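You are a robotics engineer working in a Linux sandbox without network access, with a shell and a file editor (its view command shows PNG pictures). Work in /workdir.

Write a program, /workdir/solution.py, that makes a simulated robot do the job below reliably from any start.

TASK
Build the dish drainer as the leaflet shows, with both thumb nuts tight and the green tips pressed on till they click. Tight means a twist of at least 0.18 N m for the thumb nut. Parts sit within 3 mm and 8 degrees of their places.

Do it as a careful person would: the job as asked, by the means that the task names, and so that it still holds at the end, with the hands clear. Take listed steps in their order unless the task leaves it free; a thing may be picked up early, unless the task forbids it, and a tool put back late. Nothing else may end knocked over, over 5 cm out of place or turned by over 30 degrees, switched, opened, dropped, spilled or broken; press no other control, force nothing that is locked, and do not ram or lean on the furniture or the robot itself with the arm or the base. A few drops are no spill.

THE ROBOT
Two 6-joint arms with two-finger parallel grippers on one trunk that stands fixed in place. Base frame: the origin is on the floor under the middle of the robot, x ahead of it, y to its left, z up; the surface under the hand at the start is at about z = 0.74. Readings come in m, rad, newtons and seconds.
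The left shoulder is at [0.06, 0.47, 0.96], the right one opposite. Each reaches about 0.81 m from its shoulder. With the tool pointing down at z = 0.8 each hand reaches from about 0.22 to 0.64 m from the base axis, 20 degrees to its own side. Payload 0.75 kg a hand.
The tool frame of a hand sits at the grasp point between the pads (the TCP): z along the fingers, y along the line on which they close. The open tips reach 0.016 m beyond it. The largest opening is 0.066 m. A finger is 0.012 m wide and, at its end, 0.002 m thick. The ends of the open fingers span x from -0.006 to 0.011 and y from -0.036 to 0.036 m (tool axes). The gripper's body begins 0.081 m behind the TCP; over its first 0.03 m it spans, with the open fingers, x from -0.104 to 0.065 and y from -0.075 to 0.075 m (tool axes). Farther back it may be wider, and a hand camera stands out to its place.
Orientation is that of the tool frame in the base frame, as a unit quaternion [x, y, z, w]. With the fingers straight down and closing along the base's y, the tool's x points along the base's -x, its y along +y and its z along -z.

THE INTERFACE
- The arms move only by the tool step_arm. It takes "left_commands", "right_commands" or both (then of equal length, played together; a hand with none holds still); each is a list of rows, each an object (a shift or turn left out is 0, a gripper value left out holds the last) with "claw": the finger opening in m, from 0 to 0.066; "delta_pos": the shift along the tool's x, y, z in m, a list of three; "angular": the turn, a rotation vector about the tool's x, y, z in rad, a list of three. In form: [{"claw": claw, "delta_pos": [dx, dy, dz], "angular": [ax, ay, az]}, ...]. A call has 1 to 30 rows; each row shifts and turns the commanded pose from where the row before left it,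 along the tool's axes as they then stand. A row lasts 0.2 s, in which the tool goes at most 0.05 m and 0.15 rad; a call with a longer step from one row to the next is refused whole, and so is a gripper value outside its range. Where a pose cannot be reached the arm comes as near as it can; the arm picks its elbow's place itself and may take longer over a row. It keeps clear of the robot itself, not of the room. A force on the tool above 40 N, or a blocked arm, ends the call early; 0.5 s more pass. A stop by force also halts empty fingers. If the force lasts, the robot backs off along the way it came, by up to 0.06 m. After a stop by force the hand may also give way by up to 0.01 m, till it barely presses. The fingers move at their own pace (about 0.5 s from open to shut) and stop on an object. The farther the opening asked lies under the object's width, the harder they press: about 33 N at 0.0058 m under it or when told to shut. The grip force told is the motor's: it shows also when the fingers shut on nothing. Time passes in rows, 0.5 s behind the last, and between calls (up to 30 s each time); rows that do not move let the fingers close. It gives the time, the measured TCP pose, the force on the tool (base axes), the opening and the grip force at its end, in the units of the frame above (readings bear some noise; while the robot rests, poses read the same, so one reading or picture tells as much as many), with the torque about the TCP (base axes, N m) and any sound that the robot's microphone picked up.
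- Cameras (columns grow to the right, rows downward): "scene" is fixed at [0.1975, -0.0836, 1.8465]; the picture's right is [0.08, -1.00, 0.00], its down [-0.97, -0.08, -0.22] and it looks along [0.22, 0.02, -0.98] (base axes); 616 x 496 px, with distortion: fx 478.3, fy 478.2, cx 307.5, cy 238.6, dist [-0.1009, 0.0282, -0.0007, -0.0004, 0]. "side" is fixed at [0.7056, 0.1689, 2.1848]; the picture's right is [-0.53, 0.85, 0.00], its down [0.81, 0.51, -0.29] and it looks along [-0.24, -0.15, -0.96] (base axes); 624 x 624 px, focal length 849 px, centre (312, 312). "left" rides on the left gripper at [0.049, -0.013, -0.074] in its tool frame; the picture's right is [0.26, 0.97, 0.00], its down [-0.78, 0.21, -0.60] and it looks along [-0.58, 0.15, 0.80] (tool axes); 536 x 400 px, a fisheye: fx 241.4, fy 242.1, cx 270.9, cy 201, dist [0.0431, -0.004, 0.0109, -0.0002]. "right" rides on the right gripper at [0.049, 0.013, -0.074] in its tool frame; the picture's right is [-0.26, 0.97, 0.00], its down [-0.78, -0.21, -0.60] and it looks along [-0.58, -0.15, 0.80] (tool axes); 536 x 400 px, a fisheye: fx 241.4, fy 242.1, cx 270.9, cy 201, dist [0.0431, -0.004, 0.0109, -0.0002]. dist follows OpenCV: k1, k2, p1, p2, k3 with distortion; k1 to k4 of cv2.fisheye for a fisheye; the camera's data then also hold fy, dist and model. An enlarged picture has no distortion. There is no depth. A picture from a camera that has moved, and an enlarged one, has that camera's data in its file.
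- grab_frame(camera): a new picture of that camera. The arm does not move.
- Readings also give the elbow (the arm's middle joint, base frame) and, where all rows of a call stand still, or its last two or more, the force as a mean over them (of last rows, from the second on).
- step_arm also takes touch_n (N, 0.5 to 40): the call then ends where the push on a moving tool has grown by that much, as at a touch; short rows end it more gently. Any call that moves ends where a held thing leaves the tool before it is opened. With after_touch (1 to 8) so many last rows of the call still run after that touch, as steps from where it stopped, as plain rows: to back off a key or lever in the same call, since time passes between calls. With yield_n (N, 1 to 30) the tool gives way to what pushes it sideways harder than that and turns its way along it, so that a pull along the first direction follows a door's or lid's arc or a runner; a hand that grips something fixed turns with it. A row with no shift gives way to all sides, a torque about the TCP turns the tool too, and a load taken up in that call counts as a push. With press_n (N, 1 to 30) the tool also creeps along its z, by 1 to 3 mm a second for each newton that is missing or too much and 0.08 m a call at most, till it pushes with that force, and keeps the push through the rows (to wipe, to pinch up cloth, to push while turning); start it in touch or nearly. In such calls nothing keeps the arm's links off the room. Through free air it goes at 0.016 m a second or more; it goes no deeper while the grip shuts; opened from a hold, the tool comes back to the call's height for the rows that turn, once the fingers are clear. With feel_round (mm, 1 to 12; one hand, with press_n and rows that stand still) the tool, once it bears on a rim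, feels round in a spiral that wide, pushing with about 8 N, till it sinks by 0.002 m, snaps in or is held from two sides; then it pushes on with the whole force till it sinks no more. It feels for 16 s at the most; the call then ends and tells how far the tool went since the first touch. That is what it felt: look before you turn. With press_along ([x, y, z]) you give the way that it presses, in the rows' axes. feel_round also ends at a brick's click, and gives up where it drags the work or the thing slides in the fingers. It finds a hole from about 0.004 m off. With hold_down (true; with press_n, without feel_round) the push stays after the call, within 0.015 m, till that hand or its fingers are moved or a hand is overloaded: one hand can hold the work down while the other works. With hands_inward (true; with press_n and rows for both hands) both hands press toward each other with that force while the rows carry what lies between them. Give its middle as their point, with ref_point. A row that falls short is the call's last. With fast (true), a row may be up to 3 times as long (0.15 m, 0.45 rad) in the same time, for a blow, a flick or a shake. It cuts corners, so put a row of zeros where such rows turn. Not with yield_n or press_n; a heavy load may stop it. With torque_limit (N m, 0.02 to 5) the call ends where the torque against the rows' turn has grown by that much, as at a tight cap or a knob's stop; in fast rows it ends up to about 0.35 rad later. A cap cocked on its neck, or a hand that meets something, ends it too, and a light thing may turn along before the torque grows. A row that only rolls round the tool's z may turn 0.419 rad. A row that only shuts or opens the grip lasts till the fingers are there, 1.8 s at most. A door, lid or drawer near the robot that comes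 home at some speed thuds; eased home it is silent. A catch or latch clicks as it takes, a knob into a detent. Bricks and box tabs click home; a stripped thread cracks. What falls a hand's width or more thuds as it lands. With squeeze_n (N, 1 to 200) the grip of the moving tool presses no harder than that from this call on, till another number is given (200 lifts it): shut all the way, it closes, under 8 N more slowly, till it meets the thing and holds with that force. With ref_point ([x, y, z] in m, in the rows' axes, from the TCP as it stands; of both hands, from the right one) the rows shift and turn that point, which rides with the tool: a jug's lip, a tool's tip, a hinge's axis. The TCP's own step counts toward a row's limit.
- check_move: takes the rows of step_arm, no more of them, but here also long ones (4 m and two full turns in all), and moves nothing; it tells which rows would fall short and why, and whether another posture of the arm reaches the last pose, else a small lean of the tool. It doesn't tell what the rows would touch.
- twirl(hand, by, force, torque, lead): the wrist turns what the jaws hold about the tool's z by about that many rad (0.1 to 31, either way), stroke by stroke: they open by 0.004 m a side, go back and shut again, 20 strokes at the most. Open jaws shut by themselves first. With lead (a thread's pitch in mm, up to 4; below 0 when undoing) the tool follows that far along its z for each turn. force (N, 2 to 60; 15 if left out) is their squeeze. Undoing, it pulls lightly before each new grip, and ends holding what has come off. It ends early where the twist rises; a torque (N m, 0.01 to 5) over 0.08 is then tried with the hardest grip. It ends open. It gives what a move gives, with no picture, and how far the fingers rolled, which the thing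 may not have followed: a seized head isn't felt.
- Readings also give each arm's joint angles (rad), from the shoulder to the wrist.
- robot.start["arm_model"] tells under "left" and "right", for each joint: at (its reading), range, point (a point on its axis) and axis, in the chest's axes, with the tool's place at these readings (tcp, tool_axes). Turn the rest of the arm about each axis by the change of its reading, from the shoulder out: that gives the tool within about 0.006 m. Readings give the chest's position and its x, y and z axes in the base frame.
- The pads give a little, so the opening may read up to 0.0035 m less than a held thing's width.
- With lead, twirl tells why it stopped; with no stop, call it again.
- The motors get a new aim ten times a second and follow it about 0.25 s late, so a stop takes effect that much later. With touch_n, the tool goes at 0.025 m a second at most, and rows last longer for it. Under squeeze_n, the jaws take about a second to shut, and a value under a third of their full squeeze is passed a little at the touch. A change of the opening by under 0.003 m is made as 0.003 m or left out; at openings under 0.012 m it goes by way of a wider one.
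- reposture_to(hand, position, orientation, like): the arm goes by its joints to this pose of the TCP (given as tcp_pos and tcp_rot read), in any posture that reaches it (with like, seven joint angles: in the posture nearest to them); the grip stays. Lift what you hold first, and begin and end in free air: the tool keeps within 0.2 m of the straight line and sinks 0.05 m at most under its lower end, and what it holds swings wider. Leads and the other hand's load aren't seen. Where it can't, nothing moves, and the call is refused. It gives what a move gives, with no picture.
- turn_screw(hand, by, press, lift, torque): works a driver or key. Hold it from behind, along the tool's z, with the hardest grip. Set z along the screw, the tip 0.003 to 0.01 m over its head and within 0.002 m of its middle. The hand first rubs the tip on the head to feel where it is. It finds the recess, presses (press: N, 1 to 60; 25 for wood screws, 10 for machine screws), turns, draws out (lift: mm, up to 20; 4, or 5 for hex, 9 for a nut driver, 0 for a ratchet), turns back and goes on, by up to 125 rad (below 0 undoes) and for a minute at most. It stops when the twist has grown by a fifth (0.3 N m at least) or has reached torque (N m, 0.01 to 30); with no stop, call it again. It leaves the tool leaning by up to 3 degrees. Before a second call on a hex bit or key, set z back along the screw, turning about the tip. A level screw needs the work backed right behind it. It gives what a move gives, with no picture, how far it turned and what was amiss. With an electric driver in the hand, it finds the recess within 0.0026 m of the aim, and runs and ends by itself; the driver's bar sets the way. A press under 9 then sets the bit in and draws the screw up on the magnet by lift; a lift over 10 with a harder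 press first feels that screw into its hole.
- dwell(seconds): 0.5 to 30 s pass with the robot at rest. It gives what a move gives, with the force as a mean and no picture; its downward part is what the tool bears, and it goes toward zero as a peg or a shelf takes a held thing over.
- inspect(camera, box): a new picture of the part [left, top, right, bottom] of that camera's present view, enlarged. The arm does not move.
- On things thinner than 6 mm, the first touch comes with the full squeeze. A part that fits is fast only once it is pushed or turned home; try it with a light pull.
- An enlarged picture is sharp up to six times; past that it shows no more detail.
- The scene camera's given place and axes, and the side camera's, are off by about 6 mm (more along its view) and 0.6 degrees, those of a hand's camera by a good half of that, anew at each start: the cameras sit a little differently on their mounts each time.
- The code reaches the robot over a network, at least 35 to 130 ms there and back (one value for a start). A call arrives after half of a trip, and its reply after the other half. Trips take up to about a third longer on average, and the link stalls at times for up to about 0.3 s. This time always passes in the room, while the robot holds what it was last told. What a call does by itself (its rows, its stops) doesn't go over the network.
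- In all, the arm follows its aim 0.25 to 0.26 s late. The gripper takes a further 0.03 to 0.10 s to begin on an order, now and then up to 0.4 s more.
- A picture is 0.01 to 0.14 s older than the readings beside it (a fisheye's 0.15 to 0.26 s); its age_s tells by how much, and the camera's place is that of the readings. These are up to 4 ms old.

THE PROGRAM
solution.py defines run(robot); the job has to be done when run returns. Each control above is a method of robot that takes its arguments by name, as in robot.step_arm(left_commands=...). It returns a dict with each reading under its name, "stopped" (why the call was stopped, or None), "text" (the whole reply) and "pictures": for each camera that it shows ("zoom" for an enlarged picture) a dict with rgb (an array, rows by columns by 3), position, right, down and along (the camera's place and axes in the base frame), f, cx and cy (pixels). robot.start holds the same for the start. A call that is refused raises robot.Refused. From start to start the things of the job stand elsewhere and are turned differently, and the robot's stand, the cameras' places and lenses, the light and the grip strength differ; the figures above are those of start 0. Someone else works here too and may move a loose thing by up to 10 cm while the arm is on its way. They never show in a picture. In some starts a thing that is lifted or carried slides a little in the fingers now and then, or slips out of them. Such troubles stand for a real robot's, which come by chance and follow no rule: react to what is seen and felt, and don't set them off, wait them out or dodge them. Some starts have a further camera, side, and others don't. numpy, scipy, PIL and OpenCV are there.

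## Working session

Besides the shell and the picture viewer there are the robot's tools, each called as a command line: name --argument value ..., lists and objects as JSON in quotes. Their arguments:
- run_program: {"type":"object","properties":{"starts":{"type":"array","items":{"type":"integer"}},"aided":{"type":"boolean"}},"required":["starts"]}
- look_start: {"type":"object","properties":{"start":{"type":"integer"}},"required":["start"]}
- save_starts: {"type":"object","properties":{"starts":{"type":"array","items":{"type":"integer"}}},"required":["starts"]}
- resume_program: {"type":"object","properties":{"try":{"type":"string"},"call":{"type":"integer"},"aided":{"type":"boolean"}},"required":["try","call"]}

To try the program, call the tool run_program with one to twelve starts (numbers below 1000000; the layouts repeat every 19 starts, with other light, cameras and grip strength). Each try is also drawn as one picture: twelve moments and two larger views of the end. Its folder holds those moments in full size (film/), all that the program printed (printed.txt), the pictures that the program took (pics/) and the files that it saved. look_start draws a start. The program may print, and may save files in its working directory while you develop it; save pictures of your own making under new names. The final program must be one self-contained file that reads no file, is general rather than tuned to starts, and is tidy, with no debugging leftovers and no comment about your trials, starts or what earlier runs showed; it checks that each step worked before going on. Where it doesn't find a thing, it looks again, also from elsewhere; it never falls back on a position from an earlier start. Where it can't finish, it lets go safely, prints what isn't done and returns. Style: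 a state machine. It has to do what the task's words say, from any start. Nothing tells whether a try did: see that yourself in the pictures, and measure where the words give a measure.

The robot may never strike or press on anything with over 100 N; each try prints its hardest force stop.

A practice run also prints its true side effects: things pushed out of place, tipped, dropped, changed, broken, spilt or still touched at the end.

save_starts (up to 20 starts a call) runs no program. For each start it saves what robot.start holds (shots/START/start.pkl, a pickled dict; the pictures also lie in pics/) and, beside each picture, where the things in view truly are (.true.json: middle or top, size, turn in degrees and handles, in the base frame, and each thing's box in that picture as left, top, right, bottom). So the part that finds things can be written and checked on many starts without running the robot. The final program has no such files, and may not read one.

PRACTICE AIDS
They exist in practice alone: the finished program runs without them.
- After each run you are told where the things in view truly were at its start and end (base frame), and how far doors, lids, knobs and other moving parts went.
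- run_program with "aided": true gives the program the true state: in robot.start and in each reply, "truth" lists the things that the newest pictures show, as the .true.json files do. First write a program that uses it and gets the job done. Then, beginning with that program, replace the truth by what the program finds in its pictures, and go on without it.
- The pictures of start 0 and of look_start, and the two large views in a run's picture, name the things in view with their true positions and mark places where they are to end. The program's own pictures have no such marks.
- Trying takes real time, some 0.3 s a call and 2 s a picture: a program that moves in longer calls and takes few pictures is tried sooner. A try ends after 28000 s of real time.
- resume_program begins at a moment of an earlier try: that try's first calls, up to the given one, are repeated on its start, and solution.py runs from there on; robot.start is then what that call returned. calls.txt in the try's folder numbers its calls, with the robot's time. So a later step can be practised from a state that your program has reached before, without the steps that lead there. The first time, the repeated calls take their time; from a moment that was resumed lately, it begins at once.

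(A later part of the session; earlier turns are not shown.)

```bash
cd /workdir; cat src/d_view.py src/e_world.py
```

```text
# ---------------------------------------------------------------- pictures

def camera_pose(picture):
    u, _, vt = np.linalg.svd(np.array([picture[k] for k in ('right', 'down', 'along')], float).T)
    return pose(picture['position'], u @ vt)


class View:
    """A picture with its lens. Points and twists are in the camera's frame."""

    def __init__(self, picture, camera):
        self.camera = camera
        self.rgb = np.asarray(picture['rgb'], np.float32)
        self.size = np.array(self.rgb.shape[1::-1])
        self.focal = np.array([picture['f'], picture.get('fy', picture['f'])])
        self.centre = np.array([picture['cx'], picture['cy']])
        self.model, self.dist = picture.get('model'), picture.get('dist')
        self.blurred = {}

    def pixels(self, points):
        xy, z = points[..., :2], points[..., 2:]
        if self.model == 'fisheye':
            r = np.maximum(norm(xy)[..., None], 1e-12)
            angle = np.arctan2(r, z)
            xy = xy * angle * np.polyval([*self.dist[3::-1], 1], angle ** 2) / r
        else:
            xy = xy / np.maximum(z, 1e-3)
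            if self.model:
                k1, k2, p1, p2, k3 = self.dist
                r2 = np.minimum(norm(xy)[..., None] ** 2, 1.)
                xy = xy * (np.polyval([k3, k2, k1, 1], r2) + 2 * (xy @ [p2, p1])[..., None]) + r2 * [p2, p1]
        return xy * self.focal + self.centre

    def shows(self, uv, border=4):
        inside = np.all((uv > border) & (uv < self.size - 1 - border), -1)
        if self.model == 'fisheye':
            inside &= norm(uv - self.centre) < .51 * self.size[0] - border
        return inside

    def colours(self, uv, blur):
        if blur not in self.blurred:
            self.blurred[blur] = cv2.GaussianBlur(self.rgb, (0, 0), blur)
        uv = uv.astype(np.float32)
        return cv2.remap(self.blurred[blur], uv[..., 0], uv[..., 1], cv2.INTER_LINEAR,
                         borderMode=cv2.BORDER_REPLICATE)


def likeness(rgb, colour):
    """How well pixels match a colour, from 0 to 1, given that colours are paler in the dark."""
    chroma = np.log((rgb[..., ::2] + 4) / (rgb[..., 1:2] + 4))
    return np.exp(-(norm(chroma - colour * np.clip(rgb[..., 1:2] / 130, .6, 1)) / .28) ** 4)


def strength(step, lit):
    """The size of steps in colour. Lit faces' borders count by their drop in brightness alone."""
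    mean = step.mean(-1)
    return np.where(lit[:, None], mean, np.hypot(mean, 1.5 * norm(step - mean[..., None])))


class Outline:
    """The edges of a shape that a view should show, with the shape at T before the camera."""

    def __init__(self, view, shape, T, hulls):
        self.view = view
        eye = inv(T)[:3, 3]
        E = shape.edges
        facing = np.stack([((eye - E[:, :3]) * E[:, k:k + 3]).sum(1) > 0 for k in (6, 9)], 1)
        border = facing[:, 0] != facing[:, 1]
        keep = np.where(E[:, 12] == RIM, facing[:, 0], border | (facing[:, 0] & (E[:, 12] == CREASE)))
        E, border = E[keep], border[keep]
        points = at(T, E[:, :3])
        uv = view.pixels(points)
        keep = view.shows(uv)
        keep[keep] = ~(pierces(shape.hulls, eye, E[keep, :3], -.5 * MM)
                       | pierces(hulls, np.zeros(3), points[keep], .3 * MM))
        E, border, self.points, self.uv = E[keep], border[keep], points[keep], uv[keep]
        self.lit, self.colour = E[:, 12] == RIM, E[:, 14:]
        self.border = border & ~self.lit
        self.weight = E[:, 13] * np.where(border | self.lit, 1, .3)
        outward = np.where(self.lit[:, None], E[:, 9:12], E[:, 6:9] + E[:, 9:12])
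        along, across = (view.pixels(self.points + 1e-4 * d @ T[:3, :3].T) - self.uv for d in (E[:, 3:6], outward))
        normal = unit(along[:, ::-1] * [1, -1])
        self.normal = normal * np.where((across * normal).sum(1) < 0, -1, 1)[:, None]

    def jacobian(self, about):
        """How far each edge moves outward, in pixels, with a twist about a point."""
        slope = np.stack([((self.view.pixels(self.points + d) - self.uv) * self.normal).sum(1)
                          for d in 1e-5 * np.eye(3)], 1) / 1e-5
        return np.hstack([slope, np.cross(self.points - about, slope)])

    def colour_fit(self, inner, outer, pick):
        match, beyond = (likeness(c, self.colour[pick, None]) for c in (inner, outer))
        return (.15 + .85 * match) * (1 - .45 * beyond * self.border[pick, None])

    def rate(self, twists, about, blur, clear=.2):
        """How well the picture bears out each of these twists of the shape, from 0 to 1."""
        total = np.cumsum(self.weight)
        pick = np.searchsorted(total, (np.arange(70) + .5) / 70 * total[-1])
        points, reach = self.points[pick, None], (1 + blur) * self.normal[pick, None]
        lever = np.cross(twists[:, 3:], points - about)
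        uv = self.view.pixels(points + twists[:, :3] + lever + .5 * np.cross(twists[:, 3:], lever))
        inner, outer = self.view.colours(uv - reach, blur), self.view.colours(uv + reach, blur)
        contrast = strength(inner - outer, self.lit[pick]) / (np.maximum(inner, outer).mean(-1) + 15)
        edge = np.tanh(np.maximum(contrast, 0) / clear) * self.colour_fit(inner, outer, pick)
        return (edge * self.view.shows(uv)).mean(0)

    def offsets(self, reach):
        """The distance in pixels to the likeliest edge near each point, and how clear that edge is."""
        s = np.arange(-reach - 3.5, reach + 3.6, .5)
        line = self.view.colours(self.uv[:, None] + s[:, None] * self.normal[:, None], .7)
        level = line.mean(-1)
        slope = strength(line[:, :-4] - line[:, 4:], self.lit)
        before, here, after = slope[:, 2:-4], slope[:, 3:-3], slope[:, 4:-2]
        offset = s[5:-5] + .25 * (before - after) / np.minimum(before - 2 * here + after, -1e-6)
        clarity = here / (np.maximum(level[:, 1:-9], level[:, 9:-1]) + 15)
        clarity *= (here >= before) & (here > after) * (clarity > .025)
        clarity = np.minimum(clarity / .12, 1) * self.colour_fit(line[:, 1:-9], line[:, 9:-1], slice(None))
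        best = np.arange(len(line)), (clarity * np.exp(-(np.clip(offset, -99, 99) / reach) ** 2)).argmax(1)
        return np.clip(offset[best], -99, 99), clarity[best]


def fit_shape(view, shape, T, hulls, about, spread, rng):
    """Fits a shape expected at T, within the covariance spread of twists about a point.

    Returns the twist found, its information matrix and the share of the outline that was confirmed.
    """
    outline = Outline(view, shape, T, hulls)
    expected = outline.weight.sum()
    if expected < 5:
        return None, None, 0.
    spread = spread + 1e-12 * np.eye(6)
    root, firmness = np.linalg.cholesky(spread), np.linalg.inv(spread)
    doubt = np.percentile(norm(outline.jacobian(about) @ root), 75)
    guesses, width = np.zeros((1, 6)), 1.2
    while doubt * width > 1.5:
        count = int(np.clip(60 * doubt * width, 600, 8000))
        guesses = np.vstack([guesses, guesses[np.arange(count) % len(guesses)] + width * rng.normal(size=(count, 6))])
        blur = float(np.clip(np.round(doubt * width / 8), 1, 5))
        score = outline.rate(guesses @ root.T, about, blur) - .003 * norm(guesses) ** 2
        guesses, width = guesses[np.argsort(-score)[:20]], width * .35
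    twist = root @ guesses[0]
    noise = .25 * np.sqrt(max(1., view.focal[0] / 400))
    for reach in (6, 4, 3, 2.5, 2.5):
        outline = Outline(view, shape, twisted(T, twist, about), hulls)
        if outline.weight.sum() < 5:
            return None, None, 0.
        offset, clarity = outline.offsets(reach)
        J = outline.jacobian(about + twist[:3])
        trust = outline.weight * clarity / (noise ** 2 * max(1., outline.weight.sum() / 25))
        change = np.zeros(6)
        for k in range(5):
            tolerance = max(.5 * reach * .8 ** k, 3 * noise)
            w = trust / (1 + ((offset - J @ change) / tolerance) ** 2) ** 2
            info = J.T @ (J * w[:, None])
            change = np.linalg.solve(info + firmness, J.T @ (w * offset) - firmness @ twist)
        twist = np.r_[twist[:3] + change[:3], rotvec(rot(change[3:]) @ rot(twist[3:]))]
    confirmed = (np.abs(offset - J @ change) < 4 * noise) * np.minimum(2 * clarity, 1)
    return twist, info, confirmed @ outline.weight / max(outline.weight.sum(), .9 * expected)


# ---------------------------------------------------------------- the arms' kinematics

UPPER_ARM, FOREARM, HAND = np.array([.05955, 0, .3]), .3, .1998
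JOINT_LOW = np.array([-3., -1.75, .42, -3., -1.75, -3.])
JOINT_HIGH = np.array([3., 1.18, 2.9, 3., 2.12, 3.])
DOWN = np.diag([-1., 1., -1.])


def chain(shoulder, q):
    """The tool's pose, the joints' axes and a point on each axis."""
    waist = Rz(q[0])
    elbow = shoulder + waist @ Ry(q[1]) @ UPPER_ARM
    forearm = waist @ Ry(q[1] + q[2]) @ Rz(q[3])
    wrist = elbow + forearm[:, 2] * FOREARM
    R = forearm @ Ry(q[4]) @ Rz(q[5])
    axes = np.array([UP, waist[:, 1], waist[:, 1], forearm[:, 2], forearm[:, 1], R[:, 2]])
    return pose(wrist + R[:, 2] * HAND, R), axes, np.array([shoulder, shoulder, elbow, wrist, wrist, wrist])


def joint_twists(shoulder, q, about):
    _, axes, points = chain(shoulder, q)
    return np.vstack([np.cross(axes, about - points).T, axes.T])


def solve_joints(shoulder, T, near):
    """The joint angles nearest to the given ones that put the tool at T, or None."""
    wrist = T[:3, 3] - T[:3, 2] * HAND - shoulder
    upper, crank = norm(UPPER_ARM), np.arctan2(UPPER_ARM[0], UPPER_ARM[2])
    cosine = (wrist @ wrist - upper ** 2 - FOREARM ** 2) / (2 * upper * FOREARM)
    if abs(cosine) > 1:
        return None
    bend = np.arccos(cosine)
    lift = np.arccos(wrist[2] / norm(wrist)) - np.arctan2(FOREARM * np.sin(bend), upper + FOREARM * cosine)
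    waist = np.arctan2(wrist[1], wrist[0])
    R = (Rz(waist) @ Ry(lift + bend)).T @ T[:3, :3]
    q = np.array([waist, lift - crank, bend + crank, np.arctan2(R[1, 2], R[0, 2]),
                  np.arccos(np.clip(R[2, 2], -1, 1)), np.arctan2(R[2, 1], -R[2, 0])])
    flipped = q * [1, 1, 1, 1, -1, 1] + [0, 0, 0, np.pi, 0, np.pi]
    return min(wrap(q), wrap(flipped), key=lambda x: np.abs(x - near).sum() + 20 * np.any(np.abs(x) > 2.9))


def gravity_torques(shoulder, q):
    T, axes, points = chain(shoulder, q)
    links = [(1., (points[1] + points[2]) / 2, 2), (.8, (points[2] + points[3]) / 2, 3),
             (.9, .55 * points[3] + .45 * T[:3, 3], 6)]
    return sum(-9.8 * mass * (np.cross(centre - points, UP) * axes).sum(1) * (np.arange(6) < joints)
               for mass, centre, joints in links)


# ---------------------------------------------------------------- where everything is

def spreads(shift, turn):
    """Standard deviations of a pose, from millimetres and degrees."""
    return np.r_[np.broadcast_to(shift, 3) * MM, np.broadcast_to(turn, 3) * DEG]


class Body:
    """A rigid thing at the pose T in its parent's frame: the room (None), another body or a hand."""

    def __init__(self, name, shape, parent, T):
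        self.name, self.shape, self.parent, self.T = name, shape, parent, T

    def pose(self):
        return self.parent.pose() @ self.T if self.parent else self.T

    def middle(self):
        return at(self.pose(), self.shape.middle())

    def outline(self):
        return self.shape

    def correct(self, change):
        self.T = self.T @ pose(change[:3], rot(change[3:]))

    def twists(self, about):
        T = self.pose()
        R = T[:3, :3]
        return np.block([[R, np.cross(R.T, about - T[:3, 3]).T], [np.zeros((3, 3)), R]])


def planar(shift, turn):
    return spreads((shift, shift, 0), (0, 0, turn))


class World:
    """One Kalman filter over the arms' reading errors, the cameras' mounts and all bodies' poses."""

    def __init__(self):
        self.slots, self.P = {}, np.zeros((0, 0))
        self.rng = np.random.default_rng(0)

    def add(self, item, spread):
        n = len(self.P)
        self.slots[item] = slice(n, n + len(spread))
        self.P = np.pad(self.P, (0, len(spread)))
        self.loosen(item, spread)
        return item

    def loosen(self, item, spread, frame=None):
        """Adds doubt about an item: along its own axes, or along and about those of another frame."""
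        root, slot = np.diag(spread), self.slots[item]
        if frame is not None:
            root = np.linalg.solve(item.twists(frame[:3, 3]), np.kron(np.eye(2), frame[:3, :3]) @ root)
        self.P[slot, slot] += root @ root.T

    def twists(self, item, about):
        """How the state moves an item, as twists about a point of the room."""
        G = np.zeros((6, len(self.P)))
        while item:
            G[:, self.slots[item]] = item.twists(about)
            item = item.parent
        return G

    def attach(self, body, parent):
        """Hands a body over to another parent, where it is."""
        T, slot = body.pose(), self.slots[body]
        F = np.eye(len(self.P))
        F[slot] = np.linalg.solve(body.twists(T[:3, 3]), self.twists(body, T[:3, 3]) - self.twists(parent, T[:3, 3]))
        self.P = F @ self.P @ F.T
        body.parent, body.T = parent, inv(parent.pose()) @ T if parent else T

    def children(self, item):
        return [body for body in self.slots if body.parent is item and body.shape]

    def put(self, body, parent, T, spread, frame=None):
        """Places a body anew, and forgets what was known of it."""
        body.parent, body.T = parent, T
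        self.P[self.slots[body]], self.P[:, self.slots[body]] = 0, 0
        self.loosen(body, spread, frame)

    def shift(self, change):
        for item, slot in self.slots.items():
            item.correct(change[slot])

    def relative(self, body, camera, about):
        """The body's pose before a camera, and how the state twists it about a point of that frame."""
        C = camera.pose()
        point = at(C, about)
        return inv(C) @ body.pose(), np.kron(np.eye(2), C[:3, :3].T) @ (self.twists(body, point) - self.twists(camera, point))

    def hiding(self, skip, camera):
        """The convex pieces of everything but these bodies, in a camera's frame."""
        C = camera.pose()
        frames = [(other.shape, inv(other.pose()) @ C) for other in self.slots if other not in skip and other.shape]
        return [hull @ T for shape, T in frames for hull in shape.hulls]

    def clearance(self, movers, skip):
        """The least gap between these shapes, each at a pose, and the things in the room."""
        least = .05
        for other in self.slots:
            if other.shape and other not in skip:
                frame = inv(other.pose())
                low, high = other.shape.skin.min(0) - least, other.shape.skin.max(0) + least
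                for shape, T in movers:
                    skin = at(frame @ T, shape.skin)
                    if np.all(skin.max(0) > low) and np.all(skin.min(0) < high):
                        least = min(least, gap(other.shape, shape, frame @ T))
        return least

    def observe(self, view, body, slacks=((),), need=.5, margin=.07, riders=()):
        """Looks for a body and what rides on it, allowing for ever more change.

        Corrects the state by the best fit, if that confirms the needed share of the outline.
        A fit that takes more change has to be better by the margin.
        """
        shape = body.outline()
        for rider in self.children(body):
            shape = shape.showing(rider.shape.distance(at(inv(rider.T), shape.edges[:, :3])) > 2 * MM)
        shape += join(rider.shape.moved(rider.T) for rider in riders)
        about = at(inv(view.camera.pose()) @ body.pose(), shape.edges[:, :3].mean(0))
        T, G = self.relative(body, view.camera, about)
        hulls, before, best = self.hiding([body, *riders], view.camera), self.P, None
        for slack in slacks:
            self.P = before.copy()
            if slack:
                self.loosen(body, *slack)
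            S = G @ self.P @ G.T + 1e-12 * np.eye(6)
            twist, info, share = fit_shape(view, shape, T, hulls, about, S, self.rng)
            if share >= need:
                best, need = (self.P, S, twist, info), share + margin
            elif best and need > .7:
                break
            if need > .88:
                break
            need = max(need, .55)
        if best is None:
            self.P = before
            return False
        P, S, twist, info = best
        seen, gain = twisted(T, twist, about), P @ np.linalg.solve(S, G).T
        for _ in range(3):
            self.shift(gain @ twist_between(inv(view.camera.pose()) @ body.pose(), seen, about))
        P = P - gain @ (S - np.linalg.solve(np.eye(6) + S @ info, S)) @ gain.T
        self.P = (P + P.T) / 2
        return True
```

```bash
cd /workdir; cat src/f_arm.py src/g_kinds.py
```

```text
# ---------------------------------------------------------------- the arms

class Setback(Exception):
    """A step did not work out."""


def box(x, y, z):
    return solid(list(itertools.product(x, y, z)))


# The hand in the tool's frame. PAD is where the toed-in fingers touch what they hold.
PAD = np.array([2.5, 0, 11]) * MM
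FINGER = solid([(x, y, z) for z, xs, ys in ((16.3, (-2, 7.5), (0, 1.8)), (-30, (-19, 18), (5, 22)),
                                            (-55, (-25, 30), (7, 29)), (-81, (-20, 20), (7, 29)))
                for x in xs for y in ys])
PALM = (box((-35, 35), (-75, 75), (-115, -81)) + box((-35, 35), (-45, 45), (-230, -115))
        + box((-104, -35), (-25, 25), (-140, -81)) + Shape(skin=box((38, 66), (-24, 24), (-95, -66)).skin))


def make_hand(width):
    finger = FINGER.moved(pose((0, width / 2, 0)))
    return PALM + finger + finger.moved(np.diag([1., -1., 1., 1.]))


class Arm:
    """One arm: its readings, the errors in them, and its moves in true poses."""

    OFFSET = np.array([1.5, 1.5, 2, 3, 2, 2]) * DEG       # how far a joint's reading may be off
    FLEX = np.array([0, 2, 5, 5, 8, 0]) * 1e-3            # ... and how much more for each N m
    PLAY = np.array([.5, .5, .7, 1.2, 1.2, 1.5]) * 1e-3   # ... and what changes as it moves
    GIVE = np.array([14, 2.5, 2, 10.5, 7, 60]) * 1e-3     # how far a joint yields to each N m
    FRICTION = np.array([3, 5.3, 4, 2, 3, 3]) * 1e-3      # how far a moving joint trails its aim
    DRAG = np.array([0, 1.1, .5, 0, 0, 0]) * 1e-3         # ... and how much more for each N m

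    def __init__(self, robot, world, side):
        self.robot, self.world, self.side, self.parent = robot, world, side, None
        self.sign = 1 if side == 'left' else -1
        self.shoulder = np.array([.06, .47 * self.sign, .96])
        self.errors = np.zeros((3, 6))
        world.add(self, np.r_[self.OFFSET, self.FLEX, self.PLAY])
        self.q, self.bias, self.claw, self.heard = None, np.zeros(6), .066, ''
        self.read(robot.start)
        self.adopt()
        picture = robot.start['pictures'][side]
        self.lens = View(picture, None)
        mount = inv(self.forward(self.q)) @ camera_pose(picture)
        self.camera = world.add(Body(side, None, self, mount), spreads(3.5, .4))

    def forward(self, q):
        return chain(self.shoulder, q)[0]

    def read(self, reply):
        """Takes the joint angles that agree best with all of a reply's readings."""
        value = {key: np.array(reply[f'{self.side}_{key}'], float)
                 for key in ('joint angles', 'tcp_pos', 'tcp_rot', 'elbow', 'width', 'grip_force', 'wrist_force')}
        q = value['joint angles'][[0, 1, 3, 4, 5, 6]] * [-self.sign, 1, 1, -self.sign, 1, -self.sign]
        T, _, points = chain(self.shoulder, q)
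        told = pose(value['tcp_pos'], Rotation.from_quat(value['tcp_rot']).as_matrix())
        J = np.vstack([np.eye(6), joint_twists(self.shoulder, q, T[:3, 3]),
                       joint_twists(self.shoulder, q, points[2])[:3] * (np.arange(6) < 2)])
        misfit = np.r_[np.zeros(6), twist_between(T, told, T[:3, 3]), value['elbow'] - points[2]]
        noise = np.repeat([6e-4, 1e-4, 7e-4, 2e-4], [6, 3, 3, 3])
        q = q + np.linalg.lstsq(J / noise[:, None], misfit / noise, rcond=None)[0]
        if self.q is not None:
            self.renew_play(np.exp(-np.maximum(np.abs(q - self.q) - .002, 0).sum() / .6))
        self.q, self.torques = q, gravity_torques(self.shoulder, q)
        self.width, self.grip, self.force = float(value['width']), float(value['grip_force']), value['wrist_force']
        self.shape = make_hand(self.width)
        return reply

    def renew_play(self, kept):
        """The part of the reading error that no model explains changes as the arm moves."""
        slot = self.world.slots[self]
        play = slice(slot.stop - 6, slot.stop)
        self.errors[2] *= kept
        self.world.P[play] *= kept
        self.world.P[:, play] *= kept
        self.world.P[play, play] += np.diag(self.PLAY ** 2 * (1 - kept ** 2))

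    def error(self, torques):
        return self.errors[0] + self.errors[1] * torques + self.errors[2]

    def joints(self):
        return self.q + self.error(self.torques)

    def pose(self):
        return self.forward(self.joints())

    def correct(self, change):
        self.errors += change.reshape(3, 6)

    def twists(self, about):
        J = joint_twists(self.shoulder, self.joints(), about)
        return np.hstack([J, J * self.torques, J])

    def reading_for(self, T, near=None):
        """The joint readings at which the tool truly is at T, or None if it cannot get there."""
        q = solve_joints(self.shoulder, T, self.q if near is None else near)
        if q is None:
            return None
        q = q - self.error(gravity_torques(self.shoulder, q))
        return q if np.all((q > JOINT_LOW) & (q < JOINT_HIGH)) else None

    def aim_for(self, q):
        """The command under which the arm hangs at these joint readings."""
        return q - self.GIVE * gravity_torques(self.shoulder, q) + self.bias

    def adopt(self):
        """Assumes that the command has been set back to where the arm is."""
        self.target, self.aim, self.synced = self.q, self.q, False

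    def sync(self):
        """Makes the command known again, by giving it outright. For free air only."""
        aim = self.aim_for(self.q)
        T = self.forward(aim)
        self.read(self.robot.reposture_to(hand=self.side, position=T[:3, 3].tolist(),
                                          orientation=Rotation.from_matrix(T[:3, :3]).as_quat().tolist()))
        self.target, self.aim, self.synced = self.q, aim, True

    def sweep(self, start, goal, pace):
        """Joint angles from start to goal, spaced within a row's limits."""
        poses = [self.forward(q) for q in np.linspace(start, goal, 7)]
        steps = [twist_between(A, B, A[:3, 3]) for A, B in zip(poses, poses[1:])]
        count = 6 * max(max(norm(s[:3]) / pace, norm(s[3:]) / .14) for s in steps)
        return list(np.linspace(start, goal, int(count) + 2)[1:])

    def send(self, aims, **options):
        """Takes the command through these joint angles."""
        path = [self.aim]
        for aim in aims:
            path += self.sweep(path[-1], aim, .047)
        steps = [inv(self.forward(a)) @ self.forward(b) for a, b in zip(path, path[1:])]
        rows = [{'claw': self.claw, 'delta_pos': T[:3, 3].tolist(), 'angular': rotvec(T[:3, :3]).tolist()}
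                for T in steps]
        self.aim = path[-1]
        return self.play(rows, **options)

    def play(self, rows, **options):
        for first in range(0, len(rows), 30):
            reply = self.read(self.robot.step_arm(**{f'{self.side}_commands': rows[first:first + 30]}, **options))
            self.heard += str(reply.get('heard', ''))
            if reply['stopped']:
                self.adopt()
                if 'torque grew' in reply['stopped']:
                    break
                raise Setback(reply['stopped'])
        return reply

    def follow(self, path, pushes=None, rest=2):
        """Moves through joint readings, each joint led by its friction; pushes are a force and its point for each."""
        aims, lead = [], np.zeros(6)
        for k, q in enumerate(path):
            lead = np.clip(lead + (q - self.target) / .003, -1, 1)
            load = np.zeros(6) if pushes is None else joint_twists(self.shoulder, q, pushes[k][1])[:3].T @ pushes[k][0]
            trail = lead * (self.FRICTION + self.DRAG * np.abs(gravity_torques(self.shoulder, q)))
            aims.append(self.aim_for(q) + self.GIVE * load + trail)
            self.target = q
        reply = self.send(aims + aims[-1:] * rest + [aims[-1] - trail * (pushes is None)])
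        if pushes is None and self.synced and np.abs(self.target - self.q).max() < .02:
            self.bias += .12 * (self.target - self.q)
        return reply

    def path(self, poses):
        """The joint readings for a run of poses, or None if one is out of reach."""
        path = [self.q]
        for T in poses:
            path.append(self.reading_for(T, path[-1]))
            if path[-1] is None:
                return None
        return path[1:]

    def raised(self, T, height):
        """T lifted to at least this height, and drawn in as far as it then has to be."""
        inward = unit((self.shoulder - T[:3, 3]) * [1, 1, 0])
        poses = (pose(UP * max(height - T[2, 3], 0) + inward * k * 5 * MM) @ T for k in range(40))
        return next((P for P in poses if self.reading_for(P) is not None), T)

    def travel(self, T, margin=12 * MM, pace=.035):
        """Goes to T: up, across and down, no higher than it takes to stay clear of everything."""
        if not self.synced:
            self.lift(.03)
            self.sync()
        start, held = self.pose(), self.world.children(self)
        movers = [(make_hand(max(self.width, self.claw)), np.eye(4))] + [(body.shape, body.T) for body in held]
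        for height in np.arange(min(start[2, 3], T[2, 3]), 1.15, .02):
            A, B = self.raised(start, height), self.raised(T, height)
            up, down = self.path(line(start, A, .02)), self.path([B] + line(B, T, .02))
            if up is None or down is None:
                continue
            across = self.sweep(up[-1], down[0], pace)
            tools = (self.forward(q + self.error(self.torques)) for q in across[::-1] + up[-1:])
            if all(self.world.clearance([(shape, tool @ P) for shape, P in movers], [self, *held]) > margin
                   for tool in tools):
                self.target = self.q
                return self.follow(up + across + down[1:])
        raise Setback(f'the {self.side} hand found no free way')

    def slide(self, T, pace=.015, **options):
        """Moves the tool straight to T."""
        path, self.target = self.path(line(self.pose(), T, pace)), self.q
        if path is None:
            raise Setback(f'a pose lies beyond the {self.side} hand')
        return self.follow(path, **options)

    def lift(self, height):
        self.slide(self.raised(self.pose(), self.pose()[2, 3] + height), .007)

    def settle(self, T, point, within, tries=6):
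        """Steers a point that rides with the tool to where it would be with the tool at T."""
        goal = self.reading_for(T)
        weights = np.array([1, 1, .5, .1, .1, .15]) / within
        for _ in range(tries):
            J = weights[:, None] * joint_twists(self.shoulder, self.q, point)
            miss = J @ (goal - self.q)
            if norm(miss) < 1:
                return True
            choices = [np.array(c, bool) for c in itertools.product((0, 1), repeat=6)][1:]
            steps = [np.linalg.lstsq(J * c, miss, rcond=None)[0] for c in choices]
            step = min(steps, key=lambda s: norm(miss - J @ s) ** 2 + norm(.0025 * norm(J.T) * (np.abs(s) > 1e-6)) ** 2)
            self.target, wanted = self.q, self.q + step
            self.follow([wanted])
        return False

    def roll(self, angle, pace, **options):
        """Turns the last joint alone to this angle. Tells whether a stop ended the turn early."""
        count = int(abs(angle - self.aim[5]) / pace) + 1
        rows = [{'claw': self.claw, 'angular': [0, 0, (angle - self.aim[5]) / count]}] * count
        self.aim = np.r_[self.aim[:5], angle]
        return self.play(rows, **options)['stopped']

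    def relax(self):
        """Takes back whatever push the command bears."""
        self.target = self.q
        self.send([self.aim_for(self.q)] * 2)

    def viewpoint(self, point, distance, R):
        """The pose at which the tool, turned to R, has a point straight before its camera."""
        return pose(point - R @ at(self.camera.T, UP * distance), R)

    def set_claw(self, width, **options):
        self.claw = width
        return self.send([self.aim] * 3, **options)

    def look(self, points=None, margin=1.3):
        """A new view from the hand's camera, enlarged on these points of the room if any are given."""
        if points is None:
            return View(self.robot.grab_frame(camera=self.side)['pictures'][self.side], self.camera)
        uv = self.lens.pixels(at(inv(self.camera.pose()), points))
        half = np.clip(np.ptp(uv, axis=0).max() * margin / 2 + 8, 45, 190)
        middle = np.clip((uv.min(0) + uv.max(0)) / 2, half, self.lens.size - half)
        box = np.r_[middle - half, middle + half].astype(int).tolist()
        return View(self.robot.inspect(camera=self.side, box=box)['pictures']['zoom'], self.camera)


# ---------------------------------------------------------------- how each kind of part is handled

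def above(T, height):
    return pose(UP * height) @ T


def facing(tilt, yaw):
    """The tool pointing down, leant forward by the tilt and then turned by the yaw (degrees)."""
    return Rz(yaw * DEG) @ Ry(-tilt * DEG) @ DOWN


ROUND, SQUARE, ALONG, ACROSS = range(0, 360, 15), (0, 90, 180, 270), (0, 180), (90, 270)
UPRIGHT, ON_SIDE, ON_FACE, UPSIDE_DOWN = np.eye(3), Ry(np.pi / 2), Rx(np.pi / 2), Rx(np.pi)


class Kind:
    """A kind of part: where the fingers take it, the turns that leave it the same, and how it goes in (mm, degrees)."""

    def __init__(self, name, shape, width, grips, yaws, depth, rests, lean=(0, 0), tilts=range(0, 41, 5), pad=PAD):
        self.name, self.shape, self.width, self.depth, self.lean = name, shape, width * MM, depth, lean
        self.rests = rests
        self.swing = np.ptp(shape.skin, axis=0).max() / (80 * MM)
        self.turns = [pose(R=Rz((yaw - yaws[0]) * DEG)) for yaw in yaws]
        self.grasps = [(tilt / 20 + k / 4, mm(*grip, facing(tilt, yaw)) @ pose(-pad))
                       for k, grip in enumerate(grips) for yaw in yaws for tilt in tilts]

    def resting_poses(self, step):
        """For each way in which the part can lie, its poses over the origin, turned by about a step each."""
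        for R in self.rests:
            shape = self.shape.moved(pose(R=R))
            T = pose(-np.r_[shape.middle()[:2], shape.skin[:, 2].min()], R)
            period = 2 * np.pi / (len(self.turns) if abs(R[2, 2]) > .9 else 1)
            yaws = np.arange(0, period, 2.5 * step / np.ptp(shape.skin[:, :2], axis=0).max())
            yield [pose(R=Rz(yaw)) @ T for yaw in yaws]


POSTS = Kind('post', POST, 14, [(0, 0, z) for z in (70, 85, 100, 115)], SQUARE, 18, [UPRIGHT, ON_SIDE],
             (5, 10), range(0, 71, 5))
RAILS = Kind('rail', RAIL, 24, [(x, 0, 6) for x in (30, -30, 45, -45)], ALONG, 21, [UPRIGHT])
NUTS = Kind('thumb nut', NUT, 28, [(0, 0, 11)], ROUND, 9, [UPRIGHT], tilts=[0], pad=PAD * [.4, 1, 1])
CUPS = Kind('cup', CUP, 55.8, [(0, 0, 68)], ALONG, 18, [UPRIGHT], (2, 4))
DIVIDERS = Kind('divider', DIVIDER, 12, [(0, 0, 94)], ACROSS, 75, [Ry(87.4 * DEG)], tilts=[30])
DIVIDER_PLATES = Kind('divider', DIVIDER, 4, [(0, 0, 58)], ACROSS, 75, [], tilts=[62])
HOOPS = Kind('hoop', HOOP, 12, [(0, 0, 88)], ACROSS, 18, [Ry(88.6 * DEG)], (0, 12))
PEGS = Kind('peg', PEG, 14, [(0, 0, z) for z in (55, 70, 85)], ROUND, 18, [UPRIGHT, ON_SIDE], (0, 11), range(0, 61, 10))
TIPS = Kind('tip', TIP, 21, [(0, 0, 8)], ROUND, 12, [UPRIGHT], pad=PAD * [.6, 1, 1])


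class Part(Body):
    """A part with its seat in the frame of what holds it there, and the hand that puts it in."""

    def __init__(self, kind, parent, T, holder, seat, side):
        super().__init__(kind.name, kind.shape, parent, T)
        self.kind, self.holder, self.seat, self.side, self.fitted = kind, holder, seat, side, False
        self.snapped = False

    def outline(self):
        """What lies deep in a hand is in its shadow, and does not count."""
        if isinstance(self.parent, Arm):
            return self.shape.showing(at(self.T, self.shape.edges[:, :3])[:, 2] > -5 * MM)
        return self.shape

    def goal(self):
        return self.holder.pose() @ self.seat

    def misfit(self):
        """How far the part's middle is from its place, and by what angle its axis is off."""
        error = inv(self.goal()) @ self.pose()
        return norm(at(error, self.shape.middle()) - self.shape.middle()), np.arccos(min(error[2, 2], 1))


def make_parts(base, left, right):
    """All parts in the leaflet's order, each at its usual place on its tray."""
    turned, middle = Rz(np.pi / 2), np.mean(list(POST_HOLES.values()), 0)
    posts = [Part(POSTS, right, mm(29.6, y, -15), base, mm(*hole, -18), 'right')
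             for y, hole in zip((40, 100), POST_HOLES.values())]
    rail = Part(RAILS, right, mm(89.5, 0, 8, turned), base, mm(*middle, 107), 'right')
    nuts = [Part(NUTS, right, mm(31, y), post, mm(z=137), side) for y, post, side in zip((-100, -35), posts, POST_HOLES)]
    cup = Part(CUPS, left, mm(-55, 80), base, mm(*POCKET, -18), 'right')
    divider = Part(DIVIDERS, left, mm(59.5, 79.5, -15, turned), cup, mm(z=5), 'right')
    hoops = [Part(HOOPS, left, mm(86 - 44 * k, -60, -15), base, mm(*place, -18), 'left')
             for k, place in enumerate(HOOP_PLACES)]
    pegs = [Part(PEGS, right, mm(-85.4, 91 - 62 * k, -15), base, mm(*hole, -18), 'right')
            for k, hole in enumerate(PEG_HOLES)]
    tips = [Part(TIPS, right, mm(-28.5, 69 - 58 * k), peg, mm(z=100), 'right') for k, peg in enumerate(pegs)]
    return [*posts, rail, *nuts, cup, divider, *hoops, *pegs, *tips]


def strain(arm, T):
    """How awkward a tool pose is for an arm: infinite where it cannot work."""
    q = arm.reading_for(T, np.array([0, 0, 1.5, 0, 1.2, 0]))
    stretch = norm(T[:3, 3] + .015 * UP - T[:3, 2] * HAND - arm.shoulder)
    if q is None or stretch > .596:
        return np.inf
    return max(stretch - .565, 0) / .025 + .25 * q[5] ** 2 + .1 * q[3] ** 2 + 3 * max(.5 - q[4], 0)


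def plan_grasp(arm, part, goal, kind):
    """The best way to hold a part from where it is to a goal: the tool in its frame and its pose there, or None."""
    start, options = part.pose(), []
    hand = make_hand(min(kind.width + 10 * MM, .066))
    floor = -np.inf if part.parent in arm.world.arms else at(start, part.shape.skin)[:, 2].min() - MM
    for cost, grasp in kind.grasps:
        cost += strain(arm, start @ grasp) if at(start @ grasp, hand.skin)[:, 2].min() > floor else np.inf
        if cost < np.inf:
            options += [(cost + strain(arm, goal @ turn @ grasp), grasp, goal @ turn) for turn in kind.turns]
    best = np.inf, None
    for cost, grasp, end in sorted(options, key=lambda option: option[0])[:150]:
        if cost >= best[0]:
            break
        skip = [*arm.world.arms, part, part.parent, part.holder]
        room = min(arm.world.clearance([(hand, T @ grasp)], skip) for T in (start, end))
        cost += max(8 - room / MM, 0) / 2
        if room > 0 and cost < best[0]:
            best = cost, (grasp, end)
    return best[1]


class Mouth:
    """Moves a held part about the place where it enters its seat.

    Steps are (x, y, z) in mm and leans toward x and y in degrees. x points away from the
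    shoulder, y to one side along the line on which the fingers close, z up.
    """

    def __init__(self, arm, part, side=1):
        self.arm, self.part, self.side = arm, part, side

    @classmethod
    def roomiest(cls, arm, part, *steps):
        """The side from which these steps keep the widest gap."""
        return max((cls(arm, part, side) for side in (1, -1)),
                   key=lambda mouth: min(.012, *(mouth.room(*step) for step in steps)))

    def entry(self):
        return above(self.part.goal(), self.part.kind.depth * MM)

    def axes(self):
        entry = self.entry()
        y = unit((entry @ inv(self.part.T))[:3, 1] * [1, 1, 0])
        x = np.cross(y, UP)
        return np.array([x * np.sign(x @ (entry[:3, 3] - self.arm.shoulder)), y * self.side, UP])

    def tool(self, x=0, y=0, z=0, lean_x=0, lean_y=0):
        axes, entry = self.axes(), self.entry()
        twist = np.r_[[x, y, z] @ axes * MM, np.cross(UP, [lean_x, lean_y, 0] @ axes) * DEG]
        return twisted(entry, twist, entry[:3, 3]) @ inv(self.part.T)

    def offset(self):
        return self.axes() @ (self.part.pose() - self.entry())[:3, 3] / MM

    def room(self, *step):
        """The gap that hand and part keep at a step; none if the hand cannot get there."""
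        T = self.tool(*step)
        if self.arm.reading_for(T) is None:
            return -1
        movers = [(self.arm.shape, T), (self.part.shape, T @ self.part.T)]
        return self.arm.world.clearance(movers, [self.arm, self.part, self.part.holder])

    def push(self, start, *stages):
        """Goes from a step through stages, each a count of rows, a step and the force to bear with by then."""
        here, steps = np.r_[start, 0, 0, 0], []
        for count, step, force in stages:
            steps += list(np.linspace(here, np.r_[step, force], count + 1)[1:])
            here = steps[-1]
        path, self.arm.target = self.arm.path([self.tool(*step[:5]) for step in steps]), self.arm.q
        if path is None:
            raise Setback(f'the seat of the {self.part.name} lies beyond the hand')
        return self.arm.follow(path, [(step[5:] @ self.axes(), self.entry()[:3, 3]) for step in steps])
```

```bash
cd /workdir; sed -n 1,330p src/h_job.py
```

```text
# ---------------------------------------------------------------- the job

TABLE = .74
STROKE = 2.6        # half of the wrist's turn in one stroke on a nut
SEARCHED = .14      # how far from its centre one search looks
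PATIENCE = 7        # setbacks that one part may cause


class Job:
    """The state machine. Each state is a method that returns the next one."""

    def __init__(self, robot):
        self.robot, self.world = robot, World()
        self.arms = {side: Arm(robot, self.world, side) for side in ('left', 'right')}
        self.world.arms = list(self.arms.values())
        self.overview = robot.start['pictures']['scene']
        self.scene = self.world.add(Body('scene', None, None, camera_pose(self.overview)), spreads((6, 6, 9), .6))
        self.table, self.base, left, right = (
            self.world.add(Body(name, shape, None, mm(z=TABLE / MM)), np.zeros(6)) for name, shape in
            (('table', box((150, 900), (-800, 800), (-40, 0))), ('base', BASE), ('tray', TRAY), ('tray', TRAY)))
        self.trays = {'left': left, 'right': right}
        self.parts = [self.world.add(part, spreads((1.5, 1.5, .2), (1, 1, 2)))
                      for part in make_parts(self.base, left, right)]
        self.part = self.home = self.work = self.relay = None
        self.setbacks = self.shifts = self.strokes = 0

    def step(self, state):
        try:
            return state()
        except (Setback, self.robot.Refused, np.linalg.LinAlgError) as trouble:
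            print(f'Setback in {state.__name__}: {trouble}')
            note('SETBACK', state.__name__, trouble)
            self.setbacks += 1
            if state in (self.give_up, self.finish):
                return self.finish if state == self.give_up else None
            return self.recover if self.setbacks <= PATIENCE else self.give_up

    # ---- seeing

    def see(self, arm, body, slacks=((),), need=.5, view=None, margin=.07):
        """Looks for a body in an enlarged picture of a hand's camera."""
        view = view or arm.look(at(body.pose(), body.shape.edges[:, :3]))
        return self.world.observe(view, body, slacks, need, margin)

    def see_board(self, arm, board, view=None):
        slacks = [()] + [(planar(*s),) for s in ((3, 1), (12, 4), (50, 12))]
        return self.world.observe(view or arm.look(), board, slacks, riders=self.world.children(board))

    def see_base(self, arm, view=None):
        if not self.see_board(arm, self.base, view):
            raise Setback('the base is not to be seen')

    def see_resting(self, arm, part):
        return self.see(arm, part, [(), (planar(4, 4), pose(part.middle()))], .45)

    def see_held(self, arm, part, view=None, carried=False):
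        """Finds how a part lies between the fingers. A touch swings it; on the way it may slide, mostly down."""
        grip = arm.pose() @ pose(PAD)
        slacks = [(spreads((s, .1, s), (.3, 1.5 * s * part.kind.swing, .3)), grip) for s in (.6, 3, 8)]
        if carried:
            self.world.loosen(part, spreads((0, 0, 2), 0), pose(grip[:3, 3]))
        return self.see(arm, part, slacks if carried else slacks[:1], .42, view, margin=.2)

    def see_holder(self, arm, part):
        """Finds how the part on which another one goes leans in its own seat."""
        holder = part.holder
        slacks = [(spreads(.2, (lean, lean, .5)), holder.pose() @ mm(z=9)) for lean in (.7, 3)]
        if holder is not self.base and not self.see(arm, holder, slacks, .42):
            raise Setback(f'the {holder.name} is not to be seen')

    def free_spots(self, part, centre, step):
        """The points near a centre on which a part might have come to rest, and what bears it there."""
        ticks = np.arange(-SEARCHED, SEARCHED, step)
        spots = np.stack(np.meshgrid(centre[0] + ticks, centre[1] + ticks, [TABLE]), -1).reshape(-1, 3)
        supports = np.full(len(spots), self.table)
        for board in (self.base, *self.trays.values()):
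            over = board.shape.distance(at(inv(board.pose()), spots + 10 * MM * UP)) < 0
            spots[over, 2], supports[over] = board.pose()[2, 3], board
        free = np.all([other.shape.distance(at(inv(other.pose()), spots + 10 * MM * UP)) > 4 * MM
                       for other in self.parts if other is not part], 0)
        return spots[free], supports[free]

    def try_sighting(self, view, part, T):
        """Fits a part near T. Returns the share of its whole outline that is seen, and the pose found."""
        camera, hulls = inv(view.camera.pose()), self.world.hiding([part], view.camera)
        root = np.kron(np.eye(2), camera[:3, :3]) * spreads((2, 2, 1), (1, 1, 4))
        about = at(camera @ T, part.shape.middle())
        twist, _, share = fit_shape(view, part.shape, camera @ T, hulls, about, root @ root.T, self.world.rng)
        if share < .4:
            return 0, T
        T = twisted(camera @ T, twist, about)
        seen, whole = (Outline(view, part.shape, T, hiding).weight.sum() for hiding in (hulls, []))
        T = inv(camera) @ T
        filled = part.shape + Shape(skin=part.shape.middle()[None])
        room = self.world.clearance([(filled, T)], [part, self.table, self.base, *self.trays.values()])
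        return share * seen / whole * (room > -3 * MM), T

    def sightings(self, view, part, centre, step=4 * MM):
        """Where a part may lie near a centre, judged by this view: supports and poses, the likeliest first."""
        spots, supports = self.free_spots(part, centre, step)
        camera, found = inv(view.camera.pose()), []
        twists = np.pad((spots - centre) @ camera[:3, :3].T, ((0, 0), (0, 3)))
        for poses in part.kind.resting_poses(step):
            scores = np.array([Outline(view, part.shape, camera @ pose(centre) @ T, []).rate(
                twists, np.zeros(3), view.focal[0] / 200, clear=.08) for T in poses])
            for _ in range(30):
                way, k = np.unravel_index(scores.argmax(), scores.shape)
                scores[:, norm(spots - spots[k]) < 9 * MM] = 0
                found.append((*self.try_sighting(view, part, pose(spots[k]) @ poses[way]), supports[k]))
        while found:
            share, T, support = max(found, key=lambda sighting: sighting[0])
            if share < .45:
                return
            note('sighting', share, (T[:3, 3] / MM).round(), T[:3, 2])
            yield support, T
            found = [other for other in found if norm(at(other[1] - T, part.shape.middle())) > 8 * MM]

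    # ---- moving

    def park(self, arm):
        arm.travel(pose((.31, .45 * arm.sign, 1.03), DOWN))

    def hand(self, side):
        """This arm, with the other one out of its way."""
        for arm in self.arms.values():
            if arm.side != side and arm.pose()[1, 3] * arm.sign < .3:
                self.park(arm)
        return self.arms[side]

    def pick(self, arm, part, grasp, kind):
        """Takes a part up, with the tool at this pose in the part's frame."""
        note('grasp', grasp[:3, 3] / MM, np.arccos(-grasp[2, 2]) / DEG)
        arm.claw = min(kind.width + 14 * MM, .066)
        top = at(part.pose(), part.shape.skin)[:, 2].max() - (part.pose() @ grasp)[2, 3]
        arm.travel(above(part.pose() @ grasp, top + .03))
        if not self.see_resting(arm, part):
            raise Setback(f'the {part.name} is not where it was')
        arm.slide(above(part.pose() @ grasp, .01))
        arm.slide(part.pose() @ grasp, .005)
        note('at', twist_between(part.pose() @ grasp, arm.pose(), arm.pose()[:3, 3]) * [1e3, 1e3, 1e3, 57, 57, 57])
        giver = part.parent
        self.grip(arm, part, kind)
        if giver in self.world.arms:
            giver.set_claw(.026)
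            giver.slide(pose(unit(giver.pose()[:3, 2] * [-1, -1, 0]) * .07) @ giver.pose(), .01)
            self.park(giver)
        else:
            arm.lift(.035)
        self.world.loosen(part, spreads((.7, 1.5, .7), (kind.swing, kind.swing, 2)), arm.pose() @ pose(PAD))
        if not self.see_held(arm, part, carried=True):
            raise Setback(f'the {part.name} is not between the fingers')
        note('held', twist_between(inv(grasp), part.T, PAD) * [1e3, 1e3, 1e3, 57, 57, 57], arm.width / MM, arm.grip)

    def grip(self, arm, part, kind):
        arm.set_claw(0)
        if abs(arm.width - kind.width + 1.5 * MM) > 2.5 * MM:
            raise Setback(f'the fingers missed the {part.name}')
        self.world.attach(part, arm)
        arm.heard = ''

    def release(self, arm, part, parent, T, spread):
        """Lets a part go, which then lies at T on a parent, and lifts the hand clear of it."""
        arm.relax()
        self.world.put(part, parent, T, spread)
        arm.set_claw(min(arm.width + 17 * MM, .066))
        arm.lift(at(part.pose(), part.shape.skin)[:, 2].max() + .03 - arm.pose()[2, 3])

    def sight(self, mouth, aside):
        """Measures where the foot of a held part is and, in the same picture if it is held aside, its seat."""
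        arm, part = mouth.arm, mouth.part
        foot = part.shape.skin[part.shape.skin[:, 2] < 25 * MM]
        view = arm.look(np.vstack([at(mouth.entry(), foot), at(part.pose(), foot)]))
        if aside:
            self.see(arm, self.base, [(planar(.5, .1),)], .7, view)
        self.see_held(arm, part, view, carried=aside)

    def work_pose(self):
        """The pose of the base, clear of the trays, at which both nuts lie within an upright hand's reach."""
        start = self.base.pose()
        border = BASE.edges[norm(BASE.edges[:, :2] / [.17, .11]) > .99, :3]
        border = border[np.abs(border[:, :2] / [.17, .11]).max(1) > .95]

        def room(T):
            return min((np.abs(at(inv(tray.pose()) @ T, border)[:, :2]) - [.115, .135]).max(1).min()
                       for tray in self.trays.values())

        def beyond(T, side, place, reach):
            return max(norm((at(T, np.r_[place, 0] * MM) - self.arms[side].shoulder)[:2]) - reach, 0)

        def cost(T):
            shift = twist_between(start, T, start[:3, 3])
            return (10 * sum(beyond(T, side, hole, .558) for side, hole in POST_HOLES.items())
                    + 2 * beyond(T, 'left', HOOP_PLACES[0], .56) + np.abs(shift) @ [1, .3, 0, 0, 0, .05])

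        poses = [pose((x, start[1, 3] + y, start[2, 3]), Rz(yaw * DEG)) for x in np.arange(.35, .46, .01)
                 for y in np.arange(-.05, .051, .005) for yaw in range(-104, -80, 2)]
        now = room(start) - 2 * MM
        return next((T for T in sorted(poses, key=cost)
                     if all(room(blend(start, T, s)) > min(now + .01 * s, .015) for s in (1, .75, .5, .25))), start)

    def base_goal(self):
        """The base is drawn near for the work, and goes back before the pegs fill the holes it is held by."""
        return self.home if self.part.kind is PEGS else self.work

    # ---- states: getting ready

    def survey(self):
        """Finds the base and the trays from above, then lets each hand's camera learn its arm's errors."""
        view, anywhere = View(self.overview, self.scene), spreads((60, 60, .3), (.02, .02, 7))
        self.world.put(self.base, None, mm(450, 0, 765, Rz(-np.pi / 2)), anywhere)
        for side, tray in self.trays.items():
            self.world.put(tray, None, mm(450, 320 * self.arms[side].sign, 760, Rz(-np.pi / 2)), anywhere)
        self.world.observe(view, self.base, need=.3)
        for tray in self.trays.values():
            tray.T[1, 3] += self.base.T[1, 3]
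            self.world.observe(view, tray, need=.3, riders=self.world.children(tray))
        self.world.loosen(self.base, planar(4, .5))
        for arm in self.arms.values():
            arm.sync()
        for side, tray in self.trays.items():
            arm, seen = self.hand(side), 0
            for x, y, distance, tilt, yaw in ((20, 60, 200, 25, -30), (0, 100, 170, 0, 50),
                                              (0, 80, 170, 15, -80), (0, 30, 150, 35, -45)):
                R = facing(tilt, yaw * arm.sign)
                T = pose(self.base.T[:3, 3] + np.array([x, y * arm.sign, 0]) * MM - R[:, 2] * distance * MM, R)
                arm.travel(arm.raised(T, 0))
                seen += self.see_board(arm, self.base)
            arm.travel(arm.raised(arm.viewpoint(tray.T[:3, 3], .32, facing(-5, 0)), 0))
            if seen < 3 or not self.see_board(arm, tray):
                raise Setback(f'the {side} hand does not find the base and its tray')
        self.home, self.work = self.base.pose(), self.work_pose()
        return self.choose

    def choose(self):
        """Takes the next step of the leaflet."""
        part = next((part for part in self.parts if not part.fitted), None)
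        if part is not self.part:
            self.part, self.setbacks, self.shifts, self.strokes = part, 0, 0, 0
        if part is None:
            return self.finish
        off = twist_between(self.base.pose(), self.base_goal(), self.base.T[:3, 3]) * [1, 1, 0, 0, 0, .15]
        holes_free = not any(other.fitted and other.kind is PEGS for other in self.parts)
        return self.shift_base if holes_free and self.shifts < 3 and norm(off) > 14 * MM else self.fetch

    def shift_base(self):
        """Takes the base by two of its peg holes and slides it over the table."""
        arm, self.shifts = self.hand('right'), self.shifts + 1
        grasp = mm(*np.mean(PEG_HOLES[::2], 0), -5, facing(0, 180)) @ mm(-2.5, 0, -16.3)
        arm.claw = .0635
        for attempt in range(5):
            arm.travel(above(self.base.pose() @ grasp, .04), margin=6 * MM if attempt else 12 * MM)
            self.see_base(arm)
            T = self.base.pose() @ grasp
            if norm((T - arm.pose())[:2, 3]) > 12 * MM:
                continue
            arm.slide(above(T, .009), .008)
            arm.settle(above(T, .009), at(T, PAD), 1.2 * MM, 3)
            arm.slide(above(T, -.002), .003)
            note('pins', twist_between(T, arm.pose(), T[:3, 3])[:3] / MM, arm.force)
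            if arm.pose()[2, 3] < T[2, 3] + 2 * MM:
                return self.drag_base
            arm.lift(.03)
        raise Setback('the fingers did not get into the holes of the base')

    def drag_base(self):
        arm, goal = self.arms['right'], self.base_goal()
        arm.set_claw(0, squeeze_n=20)
        start, end = arm.pose(), goal @ inv(self.base.pose()) @ arm.pose()
        self.world.attach(self.base, arm)
        try:
            end[2, 3], scale = start[2, 3], np.array([1, 1, 0, 0, 0, .15])
            way = twist_between(start, end, start[:3, 3]) * scale
            for _ in range(30):
                left = twist_between(arm.pose(), end, start[:3, 3]) * scale @ unit(way)
                path = arm.path([blend(start, end, np.clip(1 - (left - .015) / norm(way), 0, 1))])
                note('left', left / MM, arm.force, arm.width, (arm.aim - arm.q) * 1e3)
                if left < 5 * MM or path is None:
                    break
                aim = arm.q + np.clip(arm.aim + .8 * (path[0] - arm.q) - arm.q, -.12, .12)
                arm.send([(arm.aim + aim) / 2, aim])
            arm.relax()
        finally:
            T = self.base.pose()
            self.world.put(self.base, None, pose((*T[:2, 3], goal[2, 3]), Rz(yaw_of(T))),
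                           spreads((4, 4, .3), (.02, .02, 2)))
            arm.set_claw(.0635, squeeze_n=200)
        arm.lift(.04)
        self.see_base(arm)
        note('base', twist_between(goal, self.base.pose(), goal[:3, 3]) * [1e3, 1e3, 1e3, 57, 57, 57])
        return self.choose

    # ---- states: bringing a part

    def fetch(self):
        """Takes the part with the hand that fits it or, if that cannot, with the other one."""
        part = self.part
        plan = plan_grasp(self.arms[part.side], part, part.goal(), part.kind)
        if plan:
            part.seat = inv(part.holder.pose()) @ plan[1]
            self.pick(self.hand(part.side), part, plan[0], part.kind)
            return self.carry
        arm = self.hand('left' if part.side == 'right' else 'right')
        if part.kind is DIVIDERS:
            goal, kind = mm(310, 10, 820), DIVIDER_PLATES
        else:
            spots = (self.base.pose() @ mm(u, -40) for u in range(-100, 100, 5))
            goal, kind = min(spots, key=lambda T: abs(T[1, 3])), part.kind
        plan = plan_grasp(arm, part, goal, kind)
        if not plan:
            raise Setback(f'no hand has a way to hold the {part.name}')
        self.relay = plan[1]
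        self.pick(arm, part, plan[0], kind)
        return self.carry

    def carry(self):
        part = self.part
        if part.parent.side != part.side:
            return self.hand_over if part.kind is DIVIDERS else self.stand
        return self.start_nut if part.kind is NUTS else self.lean_in if any(part.kind.lean) else self.lower_in

    def stand(self):
        """Stands a part on the base, where both hands reach it."""
        part, arm, spot = self.part, self.part.parent, inv(self.base.pose()) @ self.relay
        arm.travel(above(self.relay, .02) @ inv(part.T))
        view = arm.look()
        self.see_base(arm, view)
        self.see_held(arm, part, view, carried=True)
        arm.slide(above(self.base.pose() @ spot, -.002) @ inv(part.T), .003)
        note('set', twist_between(spot, inv(self.base.pose()) @ part.pose(), spot[:3, 3]) * [1e3, 1e3, 1e3, 57, 57, 57])
        self.release(arm, part, self.base, spot, spreads((2, 2, .2), (.2, .2, 3)))
```

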